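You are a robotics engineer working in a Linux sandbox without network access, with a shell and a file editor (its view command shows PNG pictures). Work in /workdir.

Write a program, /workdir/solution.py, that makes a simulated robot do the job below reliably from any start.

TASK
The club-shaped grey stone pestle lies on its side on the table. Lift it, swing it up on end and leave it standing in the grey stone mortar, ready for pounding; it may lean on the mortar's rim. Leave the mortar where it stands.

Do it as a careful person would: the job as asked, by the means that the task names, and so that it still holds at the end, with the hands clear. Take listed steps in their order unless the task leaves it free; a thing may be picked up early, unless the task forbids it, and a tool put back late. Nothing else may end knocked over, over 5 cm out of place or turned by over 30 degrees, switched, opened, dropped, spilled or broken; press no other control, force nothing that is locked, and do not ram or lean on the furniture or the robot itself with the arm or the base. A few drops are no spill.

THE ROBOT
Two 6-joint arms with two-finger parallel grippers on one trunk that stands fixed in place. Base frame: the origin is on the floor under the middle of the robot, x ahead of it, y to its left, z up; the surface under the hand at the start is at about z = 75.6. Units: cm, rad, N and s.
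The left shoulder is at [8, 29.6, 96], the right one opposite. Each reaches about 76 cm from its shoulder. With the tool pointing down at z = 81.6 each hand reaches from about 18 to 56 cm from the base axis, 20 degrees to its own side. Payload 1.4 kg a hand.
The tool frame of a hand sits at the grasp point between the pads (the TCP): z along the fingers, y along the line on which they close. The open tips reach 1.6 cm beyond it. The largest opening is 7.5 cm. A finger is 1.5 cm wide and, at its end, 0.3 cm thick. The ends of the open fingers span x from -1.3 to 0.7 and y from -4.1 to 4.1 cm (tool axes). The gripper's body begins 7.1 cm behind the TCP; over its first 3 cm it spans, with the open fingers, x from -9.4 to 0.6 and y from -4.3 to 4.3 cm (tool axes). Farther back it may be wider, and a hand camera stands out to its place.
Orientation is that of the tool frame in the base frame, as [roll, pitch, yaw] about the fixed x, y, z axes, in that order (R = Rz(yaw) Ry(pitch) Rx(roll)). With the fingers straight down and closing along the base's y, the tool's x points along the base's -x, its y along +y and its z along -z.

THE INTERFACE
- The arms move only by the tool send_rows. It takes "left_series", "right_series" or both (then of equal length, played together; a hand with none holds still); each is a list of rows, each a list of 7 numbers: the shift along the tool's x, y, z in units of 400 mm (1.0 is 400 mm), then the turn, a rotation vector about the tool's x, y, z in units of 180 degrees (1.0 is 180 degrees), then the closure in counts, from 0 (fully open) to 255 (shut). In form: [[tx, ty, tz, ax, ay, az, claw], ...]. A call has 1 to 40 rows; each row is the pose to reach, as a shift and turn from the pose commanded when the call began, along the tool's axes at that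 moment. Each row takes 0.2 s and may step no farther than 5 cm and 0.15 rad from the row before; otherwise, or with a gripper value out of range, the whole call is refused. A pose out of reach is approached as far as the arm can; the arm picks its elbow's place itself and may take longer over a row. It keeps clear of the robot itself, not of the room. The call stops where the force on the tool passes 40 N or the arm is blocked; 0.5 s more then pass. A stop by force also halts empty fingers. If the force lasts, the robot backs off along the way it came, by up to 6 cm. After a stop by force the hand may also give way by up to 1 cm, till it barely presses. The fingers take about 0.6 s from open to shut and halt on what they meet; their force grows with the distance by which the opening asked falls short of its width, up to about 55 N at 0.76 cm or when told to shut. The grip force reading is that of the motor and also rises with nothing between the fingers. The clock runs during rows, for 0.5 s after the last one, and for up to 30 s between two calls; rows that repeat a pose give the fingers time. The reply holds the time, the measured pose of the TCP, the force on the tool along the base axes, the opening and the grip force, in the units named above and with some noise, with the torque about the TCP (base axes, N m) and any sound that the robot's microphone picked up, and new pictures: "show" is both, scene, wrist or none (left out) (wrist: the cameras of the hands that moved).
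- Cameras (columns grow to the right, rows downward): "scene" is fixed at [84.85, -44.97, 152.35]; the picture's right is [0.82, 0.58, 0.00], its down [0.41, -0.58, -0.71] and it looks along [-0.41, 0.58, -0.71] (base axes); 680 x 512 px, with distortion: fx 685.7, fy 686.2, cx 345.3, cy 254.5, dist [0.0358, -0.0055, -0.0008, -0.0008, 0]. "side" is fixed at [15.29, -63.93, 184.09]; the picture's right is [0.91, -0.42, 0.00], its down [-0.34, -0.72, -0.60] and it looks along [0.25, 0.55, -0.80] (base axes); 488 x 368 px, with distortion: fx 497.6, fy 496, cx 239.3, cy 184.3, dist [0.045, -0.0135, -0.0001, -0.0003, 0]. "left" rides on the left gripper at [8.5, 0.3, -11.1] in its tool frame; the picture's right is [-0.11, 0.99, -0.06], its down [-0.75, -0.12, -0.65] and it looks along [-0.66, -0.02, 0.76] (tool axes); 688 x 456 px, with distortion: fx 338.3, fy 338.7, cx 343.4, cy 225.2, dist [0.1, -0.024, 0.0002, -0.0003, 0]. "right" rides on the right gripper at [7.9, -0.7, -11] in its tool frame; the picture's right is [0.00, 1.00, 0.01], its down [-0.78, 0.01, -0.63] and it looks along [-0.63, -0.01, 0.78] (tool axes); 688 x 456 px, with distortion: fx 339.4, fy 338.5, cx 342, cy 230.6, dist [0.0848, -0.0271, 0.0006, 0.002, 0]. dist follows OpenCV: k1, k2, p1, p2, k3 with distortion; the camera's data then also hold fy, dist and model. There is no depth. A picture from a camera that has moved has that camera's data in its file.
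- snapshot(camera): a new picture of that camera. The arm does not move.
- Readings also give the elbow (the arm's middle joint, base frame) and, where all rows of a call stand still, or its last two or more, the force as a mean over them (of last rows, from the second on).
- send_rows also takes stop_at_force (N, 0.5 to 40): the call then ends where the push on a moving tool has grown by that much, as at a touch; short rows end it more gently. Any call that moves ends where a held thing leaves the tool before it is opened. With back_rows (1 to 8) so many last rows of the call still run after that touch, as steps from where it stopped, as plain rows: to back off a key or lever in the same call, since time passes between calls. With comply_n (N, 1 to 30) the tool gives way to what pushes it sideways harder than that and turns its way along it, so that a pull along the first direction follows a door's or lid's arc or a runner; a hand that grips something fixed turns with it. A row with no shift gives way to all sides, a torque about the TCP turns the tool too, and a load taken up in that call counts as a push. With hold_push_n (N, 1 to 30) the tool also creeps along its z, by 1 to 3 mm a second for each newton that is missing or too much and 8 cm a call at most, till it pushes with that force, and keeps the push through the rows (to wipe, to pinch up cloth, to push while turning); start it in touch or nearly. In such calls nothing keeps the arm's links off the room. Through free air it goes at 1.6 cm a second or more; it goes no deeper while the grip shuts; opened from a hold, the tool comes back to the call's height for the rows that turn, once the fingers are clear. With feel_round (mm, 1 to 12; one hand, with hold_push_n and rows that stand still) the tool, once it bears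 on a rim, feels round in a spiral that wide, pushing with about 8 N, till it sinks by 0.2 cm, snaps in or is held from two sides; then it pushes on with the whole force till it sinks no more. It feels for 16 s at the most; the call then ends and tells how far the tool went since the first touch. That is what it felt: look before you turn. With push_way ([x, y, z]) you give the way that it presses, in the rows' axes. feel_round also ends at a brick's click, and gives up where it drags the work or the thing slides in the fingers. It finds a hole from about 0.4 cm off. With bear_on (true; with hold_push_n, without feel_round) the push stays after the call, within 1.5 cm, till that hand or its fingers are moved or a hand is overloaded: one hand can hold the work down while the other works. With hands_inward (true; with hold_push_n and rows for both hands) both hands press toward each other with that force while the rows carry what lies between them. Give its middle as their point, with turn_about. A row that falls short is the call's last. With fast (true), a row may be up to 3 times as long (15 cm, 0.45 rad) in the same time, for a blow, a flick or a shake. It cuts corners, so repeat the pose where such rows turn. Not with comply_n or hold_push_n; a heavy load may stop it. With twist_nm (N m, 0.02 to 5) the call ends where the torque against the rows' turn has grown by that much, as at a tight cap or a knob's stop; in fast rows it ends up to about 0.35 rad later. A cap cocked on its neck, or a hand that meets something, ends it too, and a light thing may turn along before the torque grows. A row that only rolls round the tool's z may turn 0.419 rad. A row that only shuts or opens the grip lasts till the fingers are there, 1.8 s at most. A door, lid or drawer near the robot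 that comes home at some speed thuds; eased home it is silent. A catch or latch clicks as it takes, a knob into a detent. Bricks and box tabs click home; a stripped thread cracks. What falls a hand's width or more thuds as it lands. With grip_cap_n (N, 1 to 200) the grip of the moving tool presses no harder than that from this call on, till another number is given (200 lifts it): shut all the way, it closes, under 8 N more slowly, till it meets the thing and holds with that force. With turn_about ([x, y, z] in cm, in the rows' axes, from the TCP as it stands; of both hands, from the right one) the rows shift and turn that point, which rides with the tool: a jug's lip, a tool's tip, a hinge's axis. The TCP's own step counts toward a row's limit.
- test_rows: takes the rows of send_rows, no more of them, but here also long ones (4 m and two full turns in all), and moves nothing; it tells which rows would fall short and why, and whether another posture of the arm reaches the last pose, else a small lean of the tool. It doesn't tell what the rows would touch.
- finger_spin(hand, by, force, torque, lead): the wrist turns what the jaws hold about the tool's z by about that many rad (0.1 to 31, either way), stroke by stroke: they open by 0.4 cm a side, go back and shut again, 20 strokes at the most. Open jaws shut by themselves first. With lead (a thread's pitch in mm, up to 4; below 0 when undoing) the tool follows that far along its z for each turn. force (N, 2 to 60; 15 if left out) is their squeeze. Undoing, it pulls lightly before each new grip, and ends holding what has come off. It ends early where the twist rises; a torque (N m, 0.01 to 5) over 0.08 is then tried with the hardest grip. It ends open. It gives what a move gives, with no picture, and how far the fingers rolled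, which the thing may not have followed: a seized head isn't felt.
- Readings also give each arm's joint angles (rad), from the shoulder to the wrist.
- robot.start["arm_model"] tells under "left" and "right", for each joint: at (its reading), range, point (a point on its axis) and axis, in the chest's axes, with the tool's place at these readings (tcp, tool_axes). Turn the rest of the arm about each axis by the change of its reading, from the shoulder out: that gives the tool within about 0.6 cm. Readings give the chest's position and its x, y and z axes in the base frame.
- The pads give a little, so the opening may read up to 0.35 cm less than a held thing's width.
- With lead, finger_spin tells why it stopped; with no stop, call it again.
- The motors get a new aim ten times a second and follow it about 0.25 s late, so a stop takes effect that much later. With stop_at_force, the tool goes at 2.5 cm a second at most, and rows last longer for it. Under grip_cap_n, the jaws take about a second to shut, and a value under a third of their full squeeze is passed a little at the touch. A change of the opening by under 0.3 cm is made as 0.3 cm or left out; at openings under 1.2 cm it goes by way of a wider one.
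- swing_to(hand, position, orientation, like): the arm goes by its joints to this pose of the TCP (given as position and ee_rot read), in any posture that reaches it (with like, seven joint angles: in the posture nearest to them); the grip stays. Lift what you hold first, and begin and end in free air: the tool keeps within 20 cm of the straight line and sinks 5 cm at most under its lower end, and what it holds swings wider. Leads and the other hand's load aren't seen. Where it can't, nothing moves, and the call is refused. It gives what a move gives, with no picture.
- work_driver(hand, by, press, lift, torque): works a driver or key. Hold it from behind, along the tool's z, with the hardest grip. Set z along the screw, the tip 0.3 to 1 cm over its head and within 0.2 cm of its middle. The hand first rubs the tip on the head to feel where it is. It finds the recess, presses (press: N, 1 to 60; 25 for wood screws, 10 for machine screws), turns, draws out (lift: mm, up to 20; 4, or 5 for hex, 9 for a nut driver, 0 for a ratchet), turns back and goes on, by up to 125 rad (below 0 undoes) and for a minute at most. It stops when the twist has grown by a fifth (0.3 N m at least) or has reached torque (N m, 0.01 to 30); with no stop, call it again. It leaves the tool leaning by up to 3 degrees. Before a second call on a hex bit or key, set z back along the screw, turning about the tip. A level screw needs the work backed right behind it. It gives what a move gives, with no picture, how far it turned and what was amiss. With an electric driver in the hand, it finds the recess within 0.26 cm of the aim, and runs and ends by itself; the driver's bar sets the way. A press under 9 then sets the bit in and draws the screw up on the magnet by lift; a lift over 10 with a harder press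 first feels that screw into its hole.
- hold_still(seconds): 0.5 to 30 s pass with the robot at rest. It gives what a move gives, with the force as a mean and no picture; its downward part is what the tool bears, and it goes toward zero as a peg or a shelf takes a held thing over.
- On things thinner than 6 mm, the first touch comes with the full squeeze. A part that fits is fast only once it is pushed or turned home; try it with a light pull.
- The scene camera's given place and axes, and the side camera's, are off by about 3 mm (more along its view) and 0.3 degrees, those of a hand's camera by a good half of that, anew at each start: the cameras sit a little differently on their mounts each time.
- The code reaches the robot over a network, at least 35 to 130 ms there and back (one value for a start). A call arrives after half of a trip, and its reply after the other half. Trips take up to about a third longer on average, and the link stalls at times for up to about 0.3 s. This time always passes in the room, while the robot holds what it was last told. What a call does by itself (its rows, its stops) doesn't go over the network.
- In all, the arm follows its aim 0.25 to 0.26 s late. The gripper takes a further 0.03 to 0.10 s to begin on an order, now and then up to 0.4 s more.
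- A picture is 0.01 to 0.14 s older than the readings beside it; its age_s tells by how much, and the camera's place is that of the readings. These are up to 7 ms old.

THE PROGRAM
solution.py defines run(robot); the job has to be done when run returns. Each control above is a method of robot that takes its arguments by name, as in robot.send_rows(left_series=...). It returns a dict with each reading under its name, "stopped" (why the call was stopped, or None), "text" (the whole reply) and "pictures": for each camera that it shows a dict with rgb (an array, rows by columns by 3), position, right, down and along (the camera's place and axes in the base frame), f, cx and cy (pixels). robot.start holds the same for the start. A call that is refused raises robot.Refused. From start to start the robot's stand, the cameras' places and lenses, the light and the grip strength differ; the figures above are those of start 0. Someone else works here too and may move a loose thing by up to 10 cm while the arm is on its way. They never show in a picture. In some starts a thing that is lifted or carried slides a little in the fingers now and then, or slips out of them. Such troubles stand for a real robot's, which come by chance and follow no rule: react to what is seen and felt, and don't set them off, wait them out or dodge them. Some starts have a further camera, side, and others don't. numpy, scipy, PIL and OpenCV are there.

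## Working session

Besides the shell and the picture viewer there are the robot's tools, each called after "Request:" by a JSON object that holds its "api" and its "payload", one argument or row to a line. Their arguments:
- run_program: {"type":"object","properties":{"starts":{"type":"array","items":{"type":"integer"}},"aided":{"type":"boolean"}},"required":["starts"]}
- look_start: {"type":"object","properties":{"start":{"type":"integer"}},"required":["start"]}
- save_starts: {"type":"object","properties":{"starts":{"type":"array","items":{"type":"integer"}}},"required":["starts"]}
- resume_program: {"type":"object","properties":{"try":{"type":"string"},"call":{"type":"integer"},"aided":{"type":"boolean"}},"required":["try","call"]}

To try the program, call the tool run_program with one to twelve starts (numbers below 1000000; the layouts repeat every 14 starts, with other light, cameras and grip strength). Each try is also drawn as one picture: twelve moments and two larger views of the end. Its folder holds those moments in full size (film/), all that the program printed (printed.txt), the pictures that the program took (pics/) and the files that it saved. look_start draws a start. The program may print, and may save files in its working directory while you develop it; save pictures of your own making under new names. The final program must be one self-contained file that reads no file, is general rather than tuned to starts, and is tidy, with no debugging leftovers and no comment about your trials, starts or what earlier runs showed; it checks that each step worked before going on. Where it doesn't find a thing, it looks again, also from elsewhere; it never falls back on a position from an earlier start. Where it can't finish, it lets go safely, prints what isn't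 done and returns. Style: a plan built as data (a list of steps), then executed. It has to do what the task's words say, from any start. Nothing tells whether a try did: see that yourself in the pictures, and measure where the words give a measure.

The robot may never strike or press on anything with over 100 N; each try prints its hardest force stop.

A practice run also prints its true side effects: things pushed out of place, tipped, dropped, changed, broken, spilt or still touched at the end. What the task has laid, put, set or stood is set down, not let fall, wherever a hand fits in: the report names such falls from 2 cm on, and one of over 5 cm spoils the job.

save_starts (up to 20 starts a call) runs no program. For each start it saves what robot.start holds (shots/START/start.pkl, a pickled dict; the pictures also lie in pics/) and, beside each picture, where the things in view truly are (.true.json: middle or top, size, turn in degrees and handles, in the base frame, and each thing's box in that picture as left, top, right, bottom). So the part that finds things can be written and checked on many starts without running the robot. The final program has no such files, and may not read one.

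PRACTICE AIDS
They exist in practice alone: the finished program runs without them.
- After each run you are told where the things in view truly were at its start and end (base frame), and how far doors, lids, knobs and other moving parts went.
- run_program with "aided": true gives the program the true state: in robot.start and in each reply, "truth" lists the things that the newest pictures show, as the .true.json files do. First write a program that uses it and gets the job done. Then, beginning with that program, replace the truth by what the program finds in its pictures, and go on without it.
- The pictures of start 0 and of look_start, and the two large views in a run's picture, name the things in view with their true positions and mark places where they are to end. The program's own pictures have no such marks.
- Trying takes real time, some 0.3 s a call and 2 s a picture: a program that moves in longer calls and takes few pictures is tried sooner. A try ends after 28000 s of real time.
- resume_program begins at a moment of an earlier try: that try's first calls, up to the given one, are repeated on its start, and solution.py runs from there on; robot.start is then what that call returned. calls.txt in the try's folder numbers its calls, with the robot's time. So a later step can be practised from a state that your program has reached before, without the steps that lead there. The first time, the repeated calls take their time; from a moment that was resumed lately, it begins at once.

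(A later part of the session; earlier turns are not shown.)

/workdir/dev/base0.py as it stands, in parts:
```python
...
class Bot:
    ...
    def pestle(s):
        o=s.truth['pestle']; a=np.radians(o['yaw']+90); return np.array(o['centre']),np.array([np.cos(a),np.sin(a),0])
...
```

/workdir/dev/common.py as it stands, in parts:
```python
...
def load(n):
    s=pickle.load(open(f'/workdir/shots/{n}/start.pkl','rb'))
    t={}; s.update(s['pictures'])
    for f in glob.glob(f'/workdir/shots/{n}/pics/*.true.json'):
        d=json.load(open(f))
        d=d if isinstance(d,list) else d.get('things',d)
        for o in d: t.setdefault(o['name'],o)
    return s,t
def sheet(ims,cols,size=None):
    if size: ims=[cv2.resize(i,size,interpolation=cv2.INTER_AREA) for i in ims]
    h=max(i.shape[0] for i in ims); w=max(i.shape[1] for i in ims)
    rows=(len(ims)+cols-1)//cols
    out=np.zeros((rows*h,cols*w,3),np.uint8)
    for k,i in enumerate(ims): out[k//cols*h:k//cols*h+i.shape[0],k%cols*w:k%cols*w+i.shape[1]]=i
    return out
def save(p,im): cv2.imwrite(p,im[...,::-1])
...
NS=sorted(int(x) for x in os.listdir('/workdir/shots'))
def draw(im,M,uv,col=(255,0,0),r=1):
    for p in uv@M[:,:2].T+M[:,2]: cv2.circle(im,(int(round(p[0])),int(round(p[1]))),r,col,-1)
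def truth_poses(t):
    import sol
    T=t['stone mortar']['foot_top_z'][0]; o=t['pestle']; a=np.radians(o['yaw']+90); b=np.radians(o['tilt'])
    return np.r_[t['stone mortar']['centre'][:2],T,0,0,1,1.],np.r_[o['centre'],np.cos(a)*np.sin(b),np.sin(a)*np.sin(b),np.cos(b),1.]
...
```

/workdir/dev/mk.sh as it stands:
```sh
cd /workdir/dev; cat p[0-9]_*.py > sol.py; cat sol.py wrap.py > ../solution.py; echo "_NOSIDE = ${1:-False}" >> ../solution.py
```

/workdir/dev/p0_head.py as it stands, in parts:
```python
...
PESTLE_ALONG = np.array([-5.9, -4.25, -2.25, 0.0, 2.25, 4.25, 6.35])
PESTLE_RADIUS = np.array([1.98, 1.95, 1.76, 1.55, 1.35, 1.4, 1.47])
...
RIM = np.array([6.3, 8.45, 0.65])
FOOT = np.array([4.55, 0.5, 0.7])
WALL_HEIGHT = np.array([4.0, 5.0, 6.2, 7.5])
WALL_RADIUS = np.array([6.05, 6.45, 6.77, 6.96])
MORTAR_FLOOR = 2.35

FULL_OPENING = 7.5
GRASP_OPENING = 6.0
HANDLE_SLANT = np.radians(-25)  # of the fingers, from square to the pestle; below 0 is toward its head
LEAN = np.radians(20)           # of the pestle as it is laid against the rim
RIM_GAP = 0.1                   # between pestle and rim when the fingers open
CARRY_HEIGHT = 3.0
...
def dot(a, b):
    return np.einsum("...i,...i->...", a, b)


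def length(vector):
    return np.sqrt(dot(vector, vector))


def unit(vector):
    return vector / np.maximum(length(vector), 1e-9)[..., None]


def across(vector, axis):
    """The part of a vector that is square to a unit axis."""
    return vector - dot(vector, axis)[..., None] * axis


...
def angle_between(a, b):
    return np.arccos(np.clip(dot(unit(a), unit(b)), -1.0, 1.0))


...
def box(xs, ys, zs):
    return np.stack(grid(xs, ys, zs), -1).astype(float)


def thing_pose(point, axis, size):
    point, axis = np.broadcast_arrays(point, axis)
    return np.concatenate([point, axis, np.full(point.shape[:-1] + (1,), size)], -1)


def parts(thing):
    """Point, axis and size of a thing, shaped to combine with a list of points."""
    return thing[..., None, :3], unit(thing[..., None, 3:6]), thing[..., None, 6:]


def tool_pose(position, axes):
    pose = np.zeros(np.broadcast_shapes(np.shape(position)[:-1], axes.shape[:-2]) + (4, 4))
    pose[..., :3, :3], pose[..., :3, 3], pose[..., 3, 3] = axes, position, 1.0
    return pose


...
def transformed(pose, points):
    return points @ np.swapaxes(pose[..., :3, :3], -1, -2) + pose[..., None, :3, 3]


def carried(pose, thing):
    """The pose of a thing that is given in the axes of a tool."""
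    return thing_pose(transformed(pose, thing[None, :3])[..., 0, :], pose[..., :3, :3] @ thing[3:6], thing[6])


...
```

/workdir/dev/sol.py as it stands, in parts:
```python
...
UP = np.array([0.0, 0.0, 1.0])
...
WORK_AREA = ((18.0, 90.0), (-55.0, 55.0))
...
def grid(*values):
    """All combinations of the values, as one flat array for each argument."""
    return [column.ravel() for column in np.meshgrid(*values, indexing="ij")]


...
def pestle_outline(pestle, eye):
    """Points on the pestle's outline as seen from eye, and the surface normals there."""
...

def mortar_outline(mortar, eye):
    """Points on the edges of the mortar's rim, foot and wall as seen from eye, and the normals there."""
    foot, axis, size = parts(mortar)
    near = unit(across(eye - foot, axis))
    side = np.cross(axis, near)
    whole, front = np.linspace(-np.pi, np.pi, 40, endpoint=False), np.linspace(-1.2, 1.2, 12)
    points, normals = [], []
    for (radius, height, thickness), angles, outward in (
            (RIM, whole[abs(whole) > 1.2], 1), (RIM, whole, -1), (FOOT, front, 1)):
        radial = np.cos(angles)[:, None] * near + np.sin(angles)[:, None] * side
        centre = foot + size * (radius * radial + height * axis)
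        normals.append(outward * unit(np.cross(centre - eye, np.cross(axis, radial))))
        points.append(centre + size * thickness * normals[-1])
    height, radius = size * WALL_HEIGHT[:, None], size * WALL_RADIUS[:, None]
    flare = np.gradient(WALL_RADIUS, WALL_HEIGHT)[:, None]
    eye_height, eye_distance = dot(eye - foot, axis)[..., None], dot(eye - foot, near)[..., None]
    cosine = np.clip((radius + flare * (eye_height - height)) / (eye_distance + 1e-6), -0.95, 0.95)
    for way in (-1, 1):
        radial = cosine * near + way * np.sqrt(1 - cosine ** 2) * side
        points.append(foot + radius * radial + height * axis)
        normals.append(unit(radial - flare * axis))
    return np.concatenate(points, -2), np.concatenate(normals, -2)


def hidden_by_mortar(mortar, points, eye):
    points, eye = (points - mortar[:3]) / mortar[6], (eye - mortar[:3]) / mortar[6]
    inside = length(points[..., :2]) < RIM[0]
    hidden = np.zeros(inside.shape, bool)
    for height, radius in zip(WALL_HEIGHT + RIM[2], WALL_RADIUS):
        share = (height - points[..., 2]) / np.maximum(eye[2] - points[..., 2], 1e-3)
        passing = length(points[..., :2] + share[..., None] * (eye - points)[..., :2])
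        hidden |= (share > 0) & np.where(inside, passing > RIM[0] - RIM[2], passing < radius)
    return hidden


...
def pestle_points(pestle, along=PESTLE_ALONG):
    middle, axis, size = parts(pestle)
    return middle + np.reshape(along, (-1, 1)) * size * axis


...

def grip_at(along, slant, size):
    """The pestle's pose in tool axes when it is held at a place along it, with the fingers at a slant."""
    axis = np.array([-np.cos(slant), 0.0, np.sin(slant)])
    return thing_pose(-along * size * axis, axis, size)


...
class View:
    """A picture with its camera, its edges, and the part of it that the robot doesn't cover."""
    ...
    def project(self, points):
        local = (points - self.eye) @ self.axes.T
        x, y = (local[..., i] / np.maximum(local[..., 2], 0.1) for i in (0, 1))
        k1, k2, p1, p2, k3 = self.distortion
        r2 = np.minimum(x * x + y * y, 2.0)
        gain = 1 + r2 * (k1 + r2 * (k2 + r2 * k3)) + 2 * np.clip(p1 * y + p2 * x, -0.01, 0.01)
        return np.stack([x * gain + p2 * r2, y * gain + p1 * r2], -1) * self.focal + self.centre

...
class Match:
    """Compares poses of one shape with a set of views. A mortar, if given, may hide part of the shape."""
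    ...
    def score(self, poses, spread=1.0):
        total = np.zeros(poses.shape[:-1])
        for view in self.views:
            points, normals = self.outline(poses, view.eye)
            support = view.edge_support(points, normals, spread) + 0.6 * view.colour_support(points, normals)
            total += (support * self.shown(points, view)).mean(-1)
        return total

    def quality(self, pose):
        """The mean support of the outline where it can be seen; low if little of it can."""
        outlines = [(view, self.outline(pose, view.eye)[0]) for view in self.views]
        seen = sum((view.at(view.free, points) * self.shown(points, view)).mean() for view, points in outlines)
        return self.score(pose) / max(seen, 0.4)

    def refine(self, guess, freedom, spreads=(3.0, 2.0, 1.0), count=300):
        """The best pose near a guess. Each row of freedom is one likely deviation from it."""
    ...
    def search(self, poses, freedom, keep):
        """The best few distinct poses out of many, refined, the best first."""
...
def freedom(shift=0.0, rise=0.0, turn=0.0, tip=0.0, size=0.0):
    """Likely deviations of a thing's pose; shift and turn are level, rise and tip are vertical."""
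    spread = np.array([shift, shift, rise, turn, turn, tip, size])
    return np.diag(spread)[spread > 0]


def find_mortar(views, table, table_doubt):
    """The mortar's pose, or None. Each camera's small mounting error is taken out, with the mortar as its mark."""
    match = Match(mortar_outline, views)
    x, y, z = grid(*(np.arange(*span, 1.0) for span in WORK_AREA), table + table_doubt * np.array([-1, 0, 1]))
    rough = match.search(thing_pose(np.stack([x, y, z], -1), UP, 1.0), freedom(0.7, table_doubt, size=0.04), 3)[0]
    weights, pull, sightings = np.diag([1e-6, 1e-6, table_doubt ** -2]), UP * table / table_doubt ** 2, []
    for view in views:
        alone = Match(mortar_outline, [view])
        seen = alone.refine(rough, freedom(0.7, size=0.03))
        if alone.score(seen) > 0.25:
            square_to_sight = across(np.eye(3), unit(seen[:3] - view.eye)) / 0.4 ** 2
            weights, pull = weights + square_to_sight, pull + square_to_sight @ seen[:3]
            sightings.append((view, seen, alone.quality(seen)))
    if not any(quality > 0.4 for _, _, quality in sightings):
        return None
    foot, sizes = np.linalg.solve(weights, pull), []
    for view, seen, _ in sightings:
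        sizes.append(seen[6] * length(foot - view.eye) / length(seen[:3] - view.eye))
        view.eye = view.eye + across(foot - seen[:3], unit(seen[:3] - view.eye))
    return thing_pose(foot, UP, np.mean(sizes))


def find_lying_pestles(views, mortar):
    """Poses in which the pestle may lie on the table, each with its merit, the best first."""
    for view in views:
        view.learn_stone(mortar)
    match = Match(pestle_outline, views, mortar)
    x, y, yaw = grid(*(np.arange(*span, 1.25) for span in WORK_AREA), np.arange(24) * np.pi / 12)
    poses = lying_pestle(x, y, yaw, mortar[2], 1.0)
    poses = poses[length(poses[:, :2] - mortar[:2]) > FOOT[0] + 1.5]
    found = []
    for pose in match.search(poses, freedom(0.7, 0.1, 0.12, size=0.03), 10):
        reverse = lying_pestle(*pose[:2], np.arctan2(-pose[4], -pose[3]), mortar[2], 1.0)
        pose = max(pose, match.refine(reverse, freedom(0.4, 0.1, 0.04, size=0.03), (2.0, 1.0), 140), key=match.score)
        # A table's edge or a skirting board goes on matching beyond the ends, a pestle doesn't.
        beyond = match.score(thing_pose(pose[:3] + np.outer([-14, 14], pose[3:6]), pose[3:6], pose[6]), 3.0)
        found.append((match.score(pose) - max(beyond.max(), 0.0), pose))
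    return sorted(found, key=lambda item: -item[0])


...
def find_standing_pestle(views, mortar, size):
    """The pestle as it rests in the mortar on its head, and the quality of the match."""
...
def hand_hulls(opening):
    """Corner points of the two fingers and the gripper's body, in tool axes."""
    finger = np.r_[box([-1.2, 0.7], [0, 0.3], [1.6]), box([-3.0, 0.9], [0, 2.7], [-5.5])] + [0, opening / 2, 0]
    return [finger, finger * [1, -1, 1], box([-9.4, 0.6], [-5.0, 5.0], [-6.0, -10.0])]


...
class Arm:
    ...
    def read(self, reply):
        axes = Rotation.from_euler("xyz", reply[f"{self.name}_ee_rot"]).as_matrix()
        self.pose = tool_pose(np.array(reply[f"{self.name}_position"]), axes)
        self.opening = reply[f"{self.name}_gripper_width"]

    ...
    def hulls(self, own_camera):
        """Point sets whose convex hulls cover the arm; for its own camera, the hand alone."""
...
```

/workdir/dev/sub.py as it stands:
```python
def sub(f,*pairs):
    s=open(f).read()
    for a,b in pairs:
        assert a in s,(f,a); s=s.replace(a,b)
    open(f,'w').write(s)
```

View /workdir/dev/a.png

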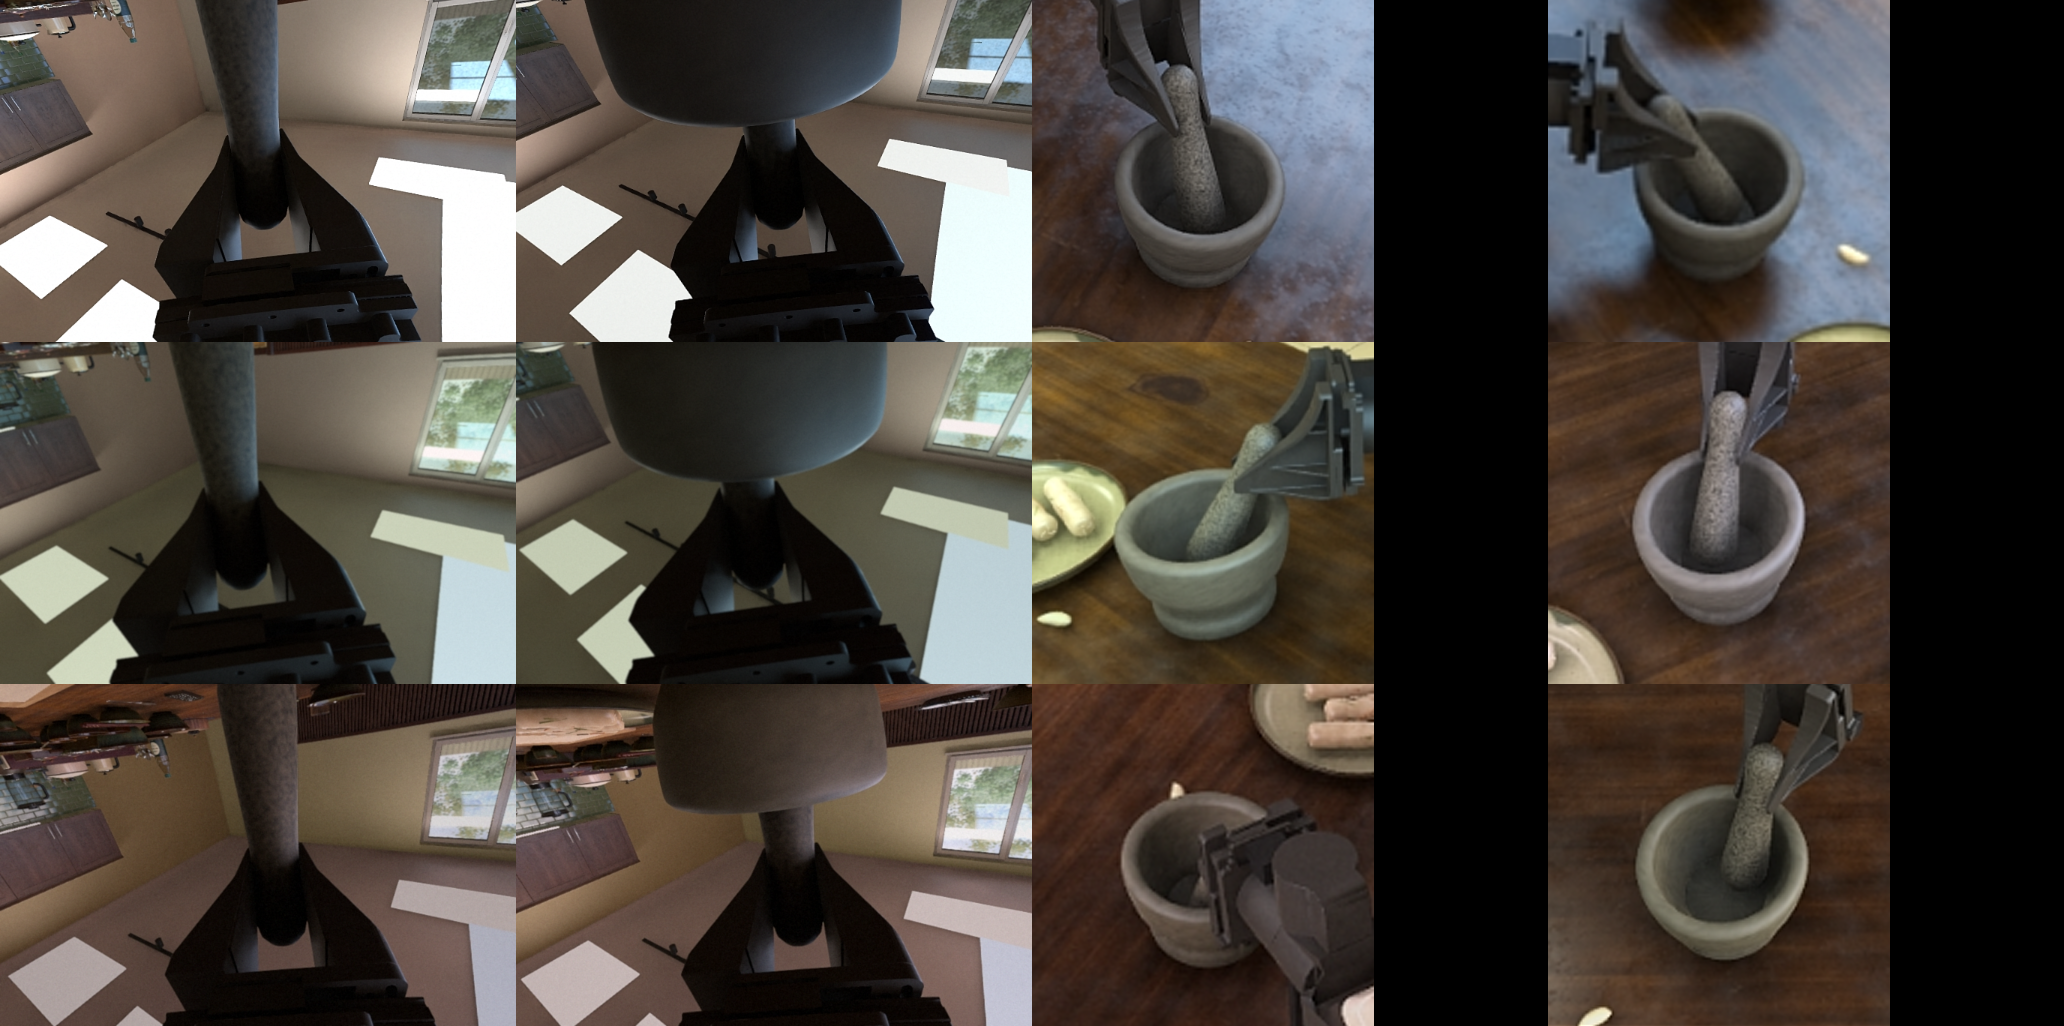

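```bash
cd /workdir/dev; export OMP_NUM_THREADS=1 OPENBLAS_NUM_THREADS=1; cat > e.py <<'E'
from sub import sub
s=open('p1_shapes.py').read()
a=s.index('def mortar_outline'); b=s.index('def hidden_by_mortar')
s=s[:a]+'''def mortar_outline(mortar, eye, arcs=ARCS_FROM_ABOVE):
    """Points on the edges of the mortar's wall and of arcs of its rings as seen from eye, and the normals there."""
    foot, axis, size = parts(mortar)
    near = unit(across(eye - foot, axis))
    side = np.cross(axis, near)
    points, normals = [], []
    for (radius, height, thickness), angles, outward in arcs:
        radial = np.cos(angles)[:, None] * near + np.sin(angles)[:, None] * side
        centre = foot + size * (radius * radial + height * axis)
        normals.append(outward * unit(np.cross(centre - eye, np.cross(axis, radial))))
        points.append(centre + size * thickness * normals[-1])
    height, radius = size * WALL_HEIGHT[:, None], size * WALL_RADIUS[:, None]
    flare = np.gradient(WALL_RADIUS, WALL_HEIGHT)[:, None]
    eye_height, eye_distance = dot(eye - foot, axis)[..., None], dot(eye - foot, near)[..., None]
    cosine = np.clip((radius + flare * (eye_height - height)) / (eye_distance + 1e-6), -0.95, 0.95)
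    for way in (-1, 1):
        radial = cosine * near + way * np.sqrt(1 - cosine ** 2) * side
        points.append(foot + radius * radial + height * axis)
        normals.append(unit(radial - flare * axis))
    return np.concatenate(points, -2), np.concatenate(normals, -2)


'''+s[b:]
s=s.replace('''def grip_at(''','''def rim_gap(mortar, pestle):
    """The least distance between the pestle and the mortar's rim."""
    along = np.linspace(PESTLE_ALONG[0], PESTLE_ALONG[-1], 50)
    offset, up = pestle_points(pestle, along) - mortar[:3], mortar[3:6]
    radius, height, thickness = RIM * mortar[6]
    distance = np.hypot(length(across(offset, up)) - radius, dot(offset, up) - height)
    return (distance - thickness - pestle[6] * np.interp(along, PESTLE_ALONG, PESTLE_RADIUS)).min()


def grip_at(''')
open('p1_shapes.py','w').write(s)
sub('p0_head.py',('MORTAR_FLOOR = 2.35\n','''MORTAR_FLOOR = 2.35
# Its visible edges: the ring, angles from its nearest point, and the outer (1) or inner (-1) edge.
ARCS_FROM_ABOVE = ((RIM, np.linspace(1.25, 2 * np.pi - 1.25, 25), 1),
                   (RIM, np.linspace(0, 2 * np.pi, 40, endpoint=False), -1),
                   (FOOT, np.linspace(-1.2, 1.2, 12), 1))
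ARCS_FROM_BELOW = ((RIM, np.linspace(-1.15, 1.15, 20), -1),)
'''))
sub('p2_vision.py',('def find_lying_pestles','''def find_mortar_near(view, expected):
    """The mortar in the close view of a hand's camera that is lower than its rim, and the quality of the match."""
    match = Match(lambda mortar, eye: mortar_outline(mortar, eye, ARCS_FROM_BELOW), [view])
    shifts = np.arange(-3.0, 3.1, 0.3)
    poses = thing_pose(expected[:3] + box(shifts, shifts, shifts), expected[3:6], expected[6])
    pose = match.refine(poses[np.argmax(match.score(poses, 4.0))], tilting_freedom(RIM[1] * expected[6]))
    return pose, match.quality(pose)


def find_lying_pestles'''),
('def find_mortar(','''def tilting_freedom(height):
    """Likely deviations of an upright thing that shifts, and tilts about a point at this height on its axis."""
    return np.r_[freedom(0.5, 0.3), 0.06 * thing_pose(-height * np.eye(3)[:2], np.eye(3)[:2], 0.0)]


def find_mortar('''))
E
python e.py; sh mk.sh; cat > t2.py <<'E'
from common import *
import sol,time
from scipy.spatial.transform import Rotation
np.set_printoptions(precision=2,suppress=True)
ims=[]
for d,ids in (('006_start0',(90,)),('006_start3',(96,106)),('006_start5',(89,96))):
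    L=pickle.load(open(f'/workdir/runs/{d}/log.pkl','rb'))
    grip=L[ids[0]][2]['grip']
    for i in ids:
        tag,rep,st=L[i]; p=rep['pictures']['left']; r=L[i-1][1]
        P=sol.tool_pose(np.array(r['left_position']),Rotation.from_euler('xyz',r['left_ee_rot']).as_matrix())
        v=sol.View(p,[sol.transformed(P,x) for x in sol.hand_hulls(r['left_gripper_width'])],1.6)
        t0=time.time(); m,q=sol.find_mortar_near(v,st['mortar'])
        T={}
        for k in (i,i+1,i+2):
            tr=L[k][1].get('truth') or []
            for o in (tr.get('things', []) if isinstance(tr, dict) else tr): T[o['name']]=o
        tm,tp=truth_poses(T); pe=sol.carried(P,grip)
        def rel(m,p):
            h=sol.pestle_points(p,sol.HEAD)[0]-m[:3]
            return np.array([sol.rim_gap(m,p),np.degrees(sol.angle_between(m[3:6],p[3:6])),h@m[3:6],sol.length(sol.across(h,m[3:6]))])
        print(d,i,m-st['mortar'],round(q,2),'gap,lean,headz,headr: seen',rel(m,pe),'true',rel(tm,tp),'nominal',rel(st['mortar'],pe),round(time.time()-t0,2))
        im=p['rgb'].copy(); draw(im,np.eye(3)[:2],v.project(sol.mortar_outline(m,v.eye,sol.ARCS_FROM_BELOW)[0]),r=2); draw(im,np.eye(3)[:2],v.project(sol.pestle_outline(pe,v.eye)[0]),(0,255,0),r=2); ims.append(im)
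save('a.png',sheet(ims,3))
E
python t2.py
```

```text
006_start0 90 [ 0.44 -0.79  1.46 -0.05  0.03 -0.    0.  ] 0.7 gap,lean,headz,headr: seen [ 2.08 23.16  4.16  0.27] true [ 0.86 25.    4.25  4.57] nominal [ 2.75 26.37  5.62  0.71] 0.18
006_start3 96 [ 1.34 -0.09 -0.51 -0.02 -0.03 -0.    0.  ] 0.69 gap,lean,headz,headr: seen [ 1.49 27.64  4.24  0.78] true [ 0.15 28.    4.29  5.56] nominal [ 2.35 27.44  3.69  1.15] 0.16
006_start3 106 [ 0.36  0.59 -0.57 -0.   -0.02 -0.    0.  ] 0.7 gap,lean,headz,headr: seen [ 0.15 21.24  4.21  2.14] true [-0.96 23.    4.37  6.47] nominal [ 0.04 20.53  3.65  2.11] 0.16
006_start5 89 [-0.23 -1.29  2.65 -0.07  0.08 -0.01  0.  ] 0.7 gap,lean,headz,headr: seen [ 2.41 20.22  3.98  1.05] true [ 1.26 22.    4.23  3.95] nominal [ 3.08 26.17  6.64  0.64] 0.16
006_start5 96 [ 0.03 -1.32  2.73 -0.06  0.08 -0.    0.  ] 0.77 gap,lean,headz,headr: seen [ 0.07 15.06  3.93  2.71] true [-0.56 18.    4.29  5.71] nominal [ 0.73 20.5   6.37  2.14] 0.16
```

View /workdir/dev/a.png

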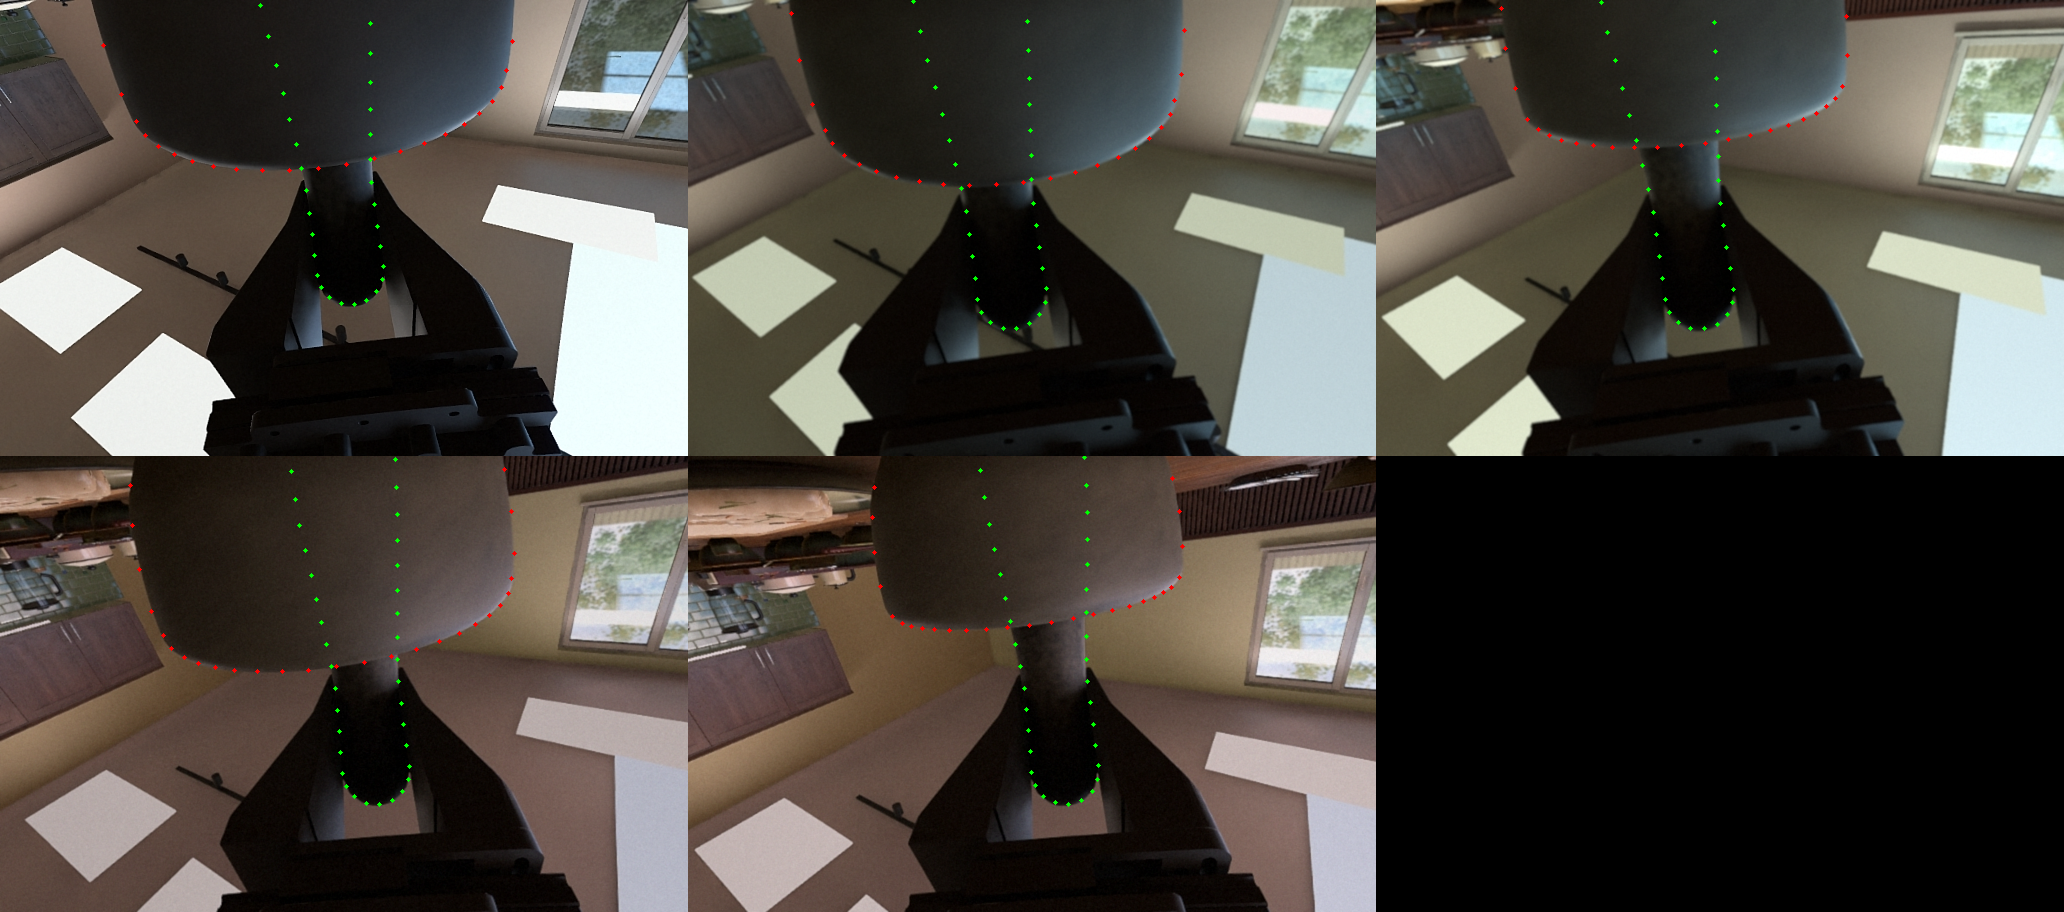

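```bash
cd /workdir/dev; export OMP_NUM_THREADS=1 OPENBLAS_NUM_THREADS=1; cat t_plan.py; cat > t_vis.py <<'E'
from common import *
import sol,sys,time
from multiprocessing import Pool
np.set_printoptions(precision=2,suppress=True,linewidth=200)
def one(a):
    n,cams=a; s,t=load(n); tm,tp=truth_poses(t)
    views=[sol.View(s[c],hulls(s,skip=c),G if c in sol.HANDS else 1.0) for c in cams]
    m=sol.find_mortar(views,76.,0.7)
    if m is None: return [n]+[np.nan]*7
    me=sol.length(m[:2]-tm[:2])
    if cams[0] in sol.HANDS and me<12: views[0].eye=views[0].eye+tm[:3]-m[:3]; m=tm
    sq=sol.find_standing_pestle(views,m,1.0)[1]
    f=sol.find_lying_pestles(views,m)
    good=[(q,p) for q,p in f if sol.length(p[:2]-tp[:2])<3.5 and abs(p[3:6]@tp[3:6])>.95]
    bad=[q for q,p in f if sol.length(p[:2]-tp[:2])>9]
    q,p=good[0] if good else (0,tp*np.nan)
    return [n,me,sq,q/len(cams),max(bad+[0])/len(cams),sol.length(p[:2]-tp[:2]),p[3:6]@tp[3:6],0]
G=1.0
if __name__=='__main__':
  for cams in [c.split(',') for c in sys.argv[1:]]:
    R=np.array(Pool(2).map(one,[(n,cams) for n in NS]),float)
    print(cams,'no mortar',R[np.isnan(R[:,1]),0]); R=R[~np.isnan(R[:,1])]
    for k,name in enumerate(['mortar err','false standing','true merit','false merit','pestle err'],1): print(' ',name,np.nanpercentile(R[:,k],[0,10,25,50,75,90,100]))
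    print('  wrong',R[(R[:,3]<R[:,4])|~(R[:,6]>0)][:,:7])
E
time python t_vis.py scene,side scene left
python - <<'E'
from common import *
for n in range(14):
    s,t=load(n); print(n,{k[:9]:[round(x) for x in o['centre'][:2]] for k,o in t.items() if 'centre' in o})
print({k:o.get('size') for k,o in t.items()})
E
```

```text
from common import *; from sol import *; import time
np.set_printoptions(precision=2,suppress=True,linewidth=200)
class Fake:
    def __init__(s,st): s.start=st
    def snapshot(s,camera): return s.start
ims=[]
for n in range(14):
    s,t=load(n); w=World(Fake(s)); w.mortar,w.pestle=truth_poses(t); V=w.fixed_views()
    w.bare_table=B=BareTable(V,w.mortar,w.pestle); t0=time.time()
    arm,grip,place,second=choose_fetch(w); a,sl=grip_measures(grip); h=grip_at(HANDLE,HANDLE_SLANT,1.)
    g=tool_for(grip,w.pestle)
    print(n,arm.name,second.name,round(a,1),round(np.degrees(sl)),'spare %.1f clear %.1f'%(arm.kinematics.spare(g),arm.clearance(g,w.mortar)),place[:2],round(np.degrees(np.arctan2(place[4],place[3]))),np.array([standing_strain(w,k,h) for k in w.arms]),round(time.time()-t0,1))
    xs,ys=(np.arange(*a,.25) for a in WORK_AREA); P=box(xs,ys,[w.mortar[2]]).reshape(len(xs),len(ys),3)
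    im=V[0].at(s['scene']['rgb'],P); im[B.distance==0]=(255,0,0)
    draw(im,np.eye(3)[:2],(pestle_points(place)[:,:2]-[18,-55])[:,::-1]*4,(0,255,0),5); ims.append(im[::-1,::-1])
print(arm.kinematics.spare(hand_down(arm.kinematics.base * [1, 1.05, 1] + [16.0, 0.0, -1.0], 0.0)))
save('a.png',sheet(ims[:12],4,(330,216)))
['scene', 'side'] no mortar []
  mortar err [0.05 0.13 0.21 0.32 0.46 0.72 1.28]
  false standing [0.01 0.04 0.07 0.12 0.15 0.22 0.3 ]
  true merit [0.6  0.66 0.72 0.8  0.91 1.14 1.2 ]
  false merit [0.   0.12 0.15 0.18 0.2  0.22 0.38]
  pestle err [0.08 0.17 0.27 0.39 0.57 0.68 1.26]
  wrong []
['scene'] no mortar []
  mortar err [0.19 0.34 0.38 0.56 0.82 1.1  1.71]
  false standing [0.1  0.13 0.16 0.2  0.25 0.33 0.51]
  true merit [0.4  0.55 0.73 0.84 1.12 1.19 1.27]
  false merit [0.24 0.26 0.27 0.31 0.37 0.38 0.45]
  pestle err [0.11 0.28 0.39 0.63 0.94 1.24 1.69]
  wrong [[26.    0.58  0.17  0.43  0.3   0.94 -0.97]]
['left'] no mortar [     0.      1.      2.      3.      4.      5.      6.      7.      8.      9.     10.     11.     12.     13.     14.     15.     16.     18.     19.     20.     21.     22.     23.     24.
     25.     26.     27.   1001.   2002.   3003.   4004.  50005.  60006.  70007. 123456. 234567. 345678. 800008. 900009.]
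  mortar err [3.94 3.94 3.94 3.94 3.94 3.94 3.94]
  false standing [0.18 0.18 0.18 0.18 0.18 0.18 0.18]
  true merit [0.46 0.46 0.46 0.46 0.46 0.46 0.46]
  false merit [0.31 0.31 0.31 0.31 0.31 0.31 0.31]
  pestle err [0.92 0.92 0.92 0.92 0.92 0.92 0.92]
  wrong []
0 {'pestle': [58, 18], 'stone mor': [61, 2], 'spring ro': [70, -51], 'dinner pl': [62, -21], 'rolling b': [70, -51], 'garlic cl': [70, -6]}
1 {'pestle': [59, 5], 'stone mor': [59, -10], 'spring ro': [65, -65], 'dinner pl': [69, -37], 'garlic cl': [70, -20], 'rolling b': [65, -65]}
2 {'pestle': [65, 12], 'stone mor': [68, -4], 'spring ro': [69, -22], 'dinner pl': [73, -25], 'garlic cl': [77, -12]}
3 {'pestle': [61, -1], 'stone mor': [60, -17]}
4 {'pestle': [60, 7], 'stone mor': [61, -9], 'spring ro': [68, -35], 'dinner pl': [72, -33], 'garlic cl': [72, -18], 'mango chu': [79, 15], 'small spe': [80, 15]}
5 {'pestle': [63, 2], 'stone mor': [62, -13]}
6 {'pestle': [62, 18], 'stone mor': [63, 1], 'spring ro': [73, -52], 'dinner pl': [78, -23], 'rolling b': [73, -52], 'garlic cl': [75, -6]}
7 {'pestle': [63, 10], 'stone mor': [65, -6]}
8 {'pestle': [63, 17], 'stone mor': [66, 0], 'spring ro': [76, -52], 'rolling b': [76, -52], 'dinner pl': [81, -20]}
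9 {'pestle': [64, 13], 'stone mor': [66, -2], 'spring ro': [73, -56], 'dinner pl': [69, -27], 'garlic cl': [76, -11], 'rolling b': [73, -56]}
10 {'pestle': [58, 6], 'stone mor': [57, -9], 'spring ro': [58, -64], 'dinner pl': [67, -38], 'garlic cl': [67, -20], 'rolling b': [58, -64]}
11 {'pestle': [64, 7], 'stone mor': [66, -8], 'spring ro': [65, -32], 'dinner pl': [70, -30], 'garlic cl': [76, -18], 'mango chu': [81, 18]}
12 {'pestle': [64, 14], 'stone mor': [66, -2], 'spring ro': [71, -56], 'dinner pl': [69, -24], 'garlic cl': [75, -11], 'rolling b': [71, -56]}
13 {'pestle': [65, 14], 'stone mor': [67, -2], 'spring ro': [73, -56], 'dinner pl': [70, -27], 'garlic cl': [76, -11], 'rolling b': [73, -56]}
{'pestle': [4.0, 3.8, 15.5], 'stone mortar': [14.0, 13.6, 8.8], 'spring roll': [8.2, 2.2, 2.2], 'dinner plate': [20.0, 20.0, 2.0], 'garlic clove': [2.9, 1.3, 1.1], 'spring roll wrapper': None, 'rolling board': [30.9, 23.8, 1.7]}
real	3m27.560s
user	6m45.563s
sys	0m2.247s
```

```bash
cd /workdir/dev; export OMP_NUM_THREADS=1 OPENBLAS_NUM_THREADS=1; cat > t3.py <<'E'
from common import *
import sol
from sol import *
np.set_printoptions(precision=2,suppress=True,linewidth=200)
ims=[]
for n in (0,1,2,3,4,5):
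    s,t=load(n); tm,tp=truth_poses(t); c='left'
    v=sol.View(s[c],hulls(s,skip=c),1.0); match=Match(mortar_outline,[v])
    x, y, z = grid(*(np.arange(*span, 1.0) for span in WORK_AREA), 76 + .7 * np.array([-1, 0, 1]))
    m = match.search(thing_pose(np.stack([x, y, z], -1), UP, 1.0), freedom(0.7, .7, size=0.04), 3)[0]
    print(n,m,tm[:3],match.score(m),match.quality(m),s['left_position'])
    im=s[c]['rgb'].copy(); im[v.free==0]//=2
    draw(im,np.eye(3)[:2],v.project(mortar_outline(m,v.eye)[0])); draw(im,np.eye(3)[:2],v.project(mortar_outline(tm,v.eye)[0]),(0,255,0)); ims.append(im)
save('a.png',sheet(ims,3,(550,365)))
E
python t3.py
```

```text
0 [68.77 28.51 76.6   0.    0.    1.    1.01] [60.8  1.6 75.6] 0.18106736690415767 0.34392683346056546 [31.31, 23.95, 103.21]
1 [62.8   7.52 75.93  0.    0.    1.    0.98] [ 58.9 -10.2  76.3] 0.11684657488074156 0.2921164372018539 [39.72, 30.04, 88.54]
2 [69.63 -5.06 76.56  0.    0.    1.    1.03] [67.6 -4.3 77. ] 0.19088009833983974 0.2514256086542629 [39.74, 30.0, 88.52]
3 [ 57.24 -16.76  75.18   0.     0.     1.     0.99] [ 60.3 -17.2  75.6] 0.2490647878985028 0.5790224223315418 [30.51, 29.97, 103.26]
4 [39.98 25.06 75.2   0.    0.    1.    1.  ] [60.7 -8.7 76.3] 0.09407359538242732 0.1066167405861039 [39.34, 29.7, 89.07]
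5 [57.97 14.07 75.93  0.    0.    1.    0.99] [ 61.6 -12.8  75.6] 0.07086274571540674 0.17715686428851685 [39.96, 29.95, 88.45]
```

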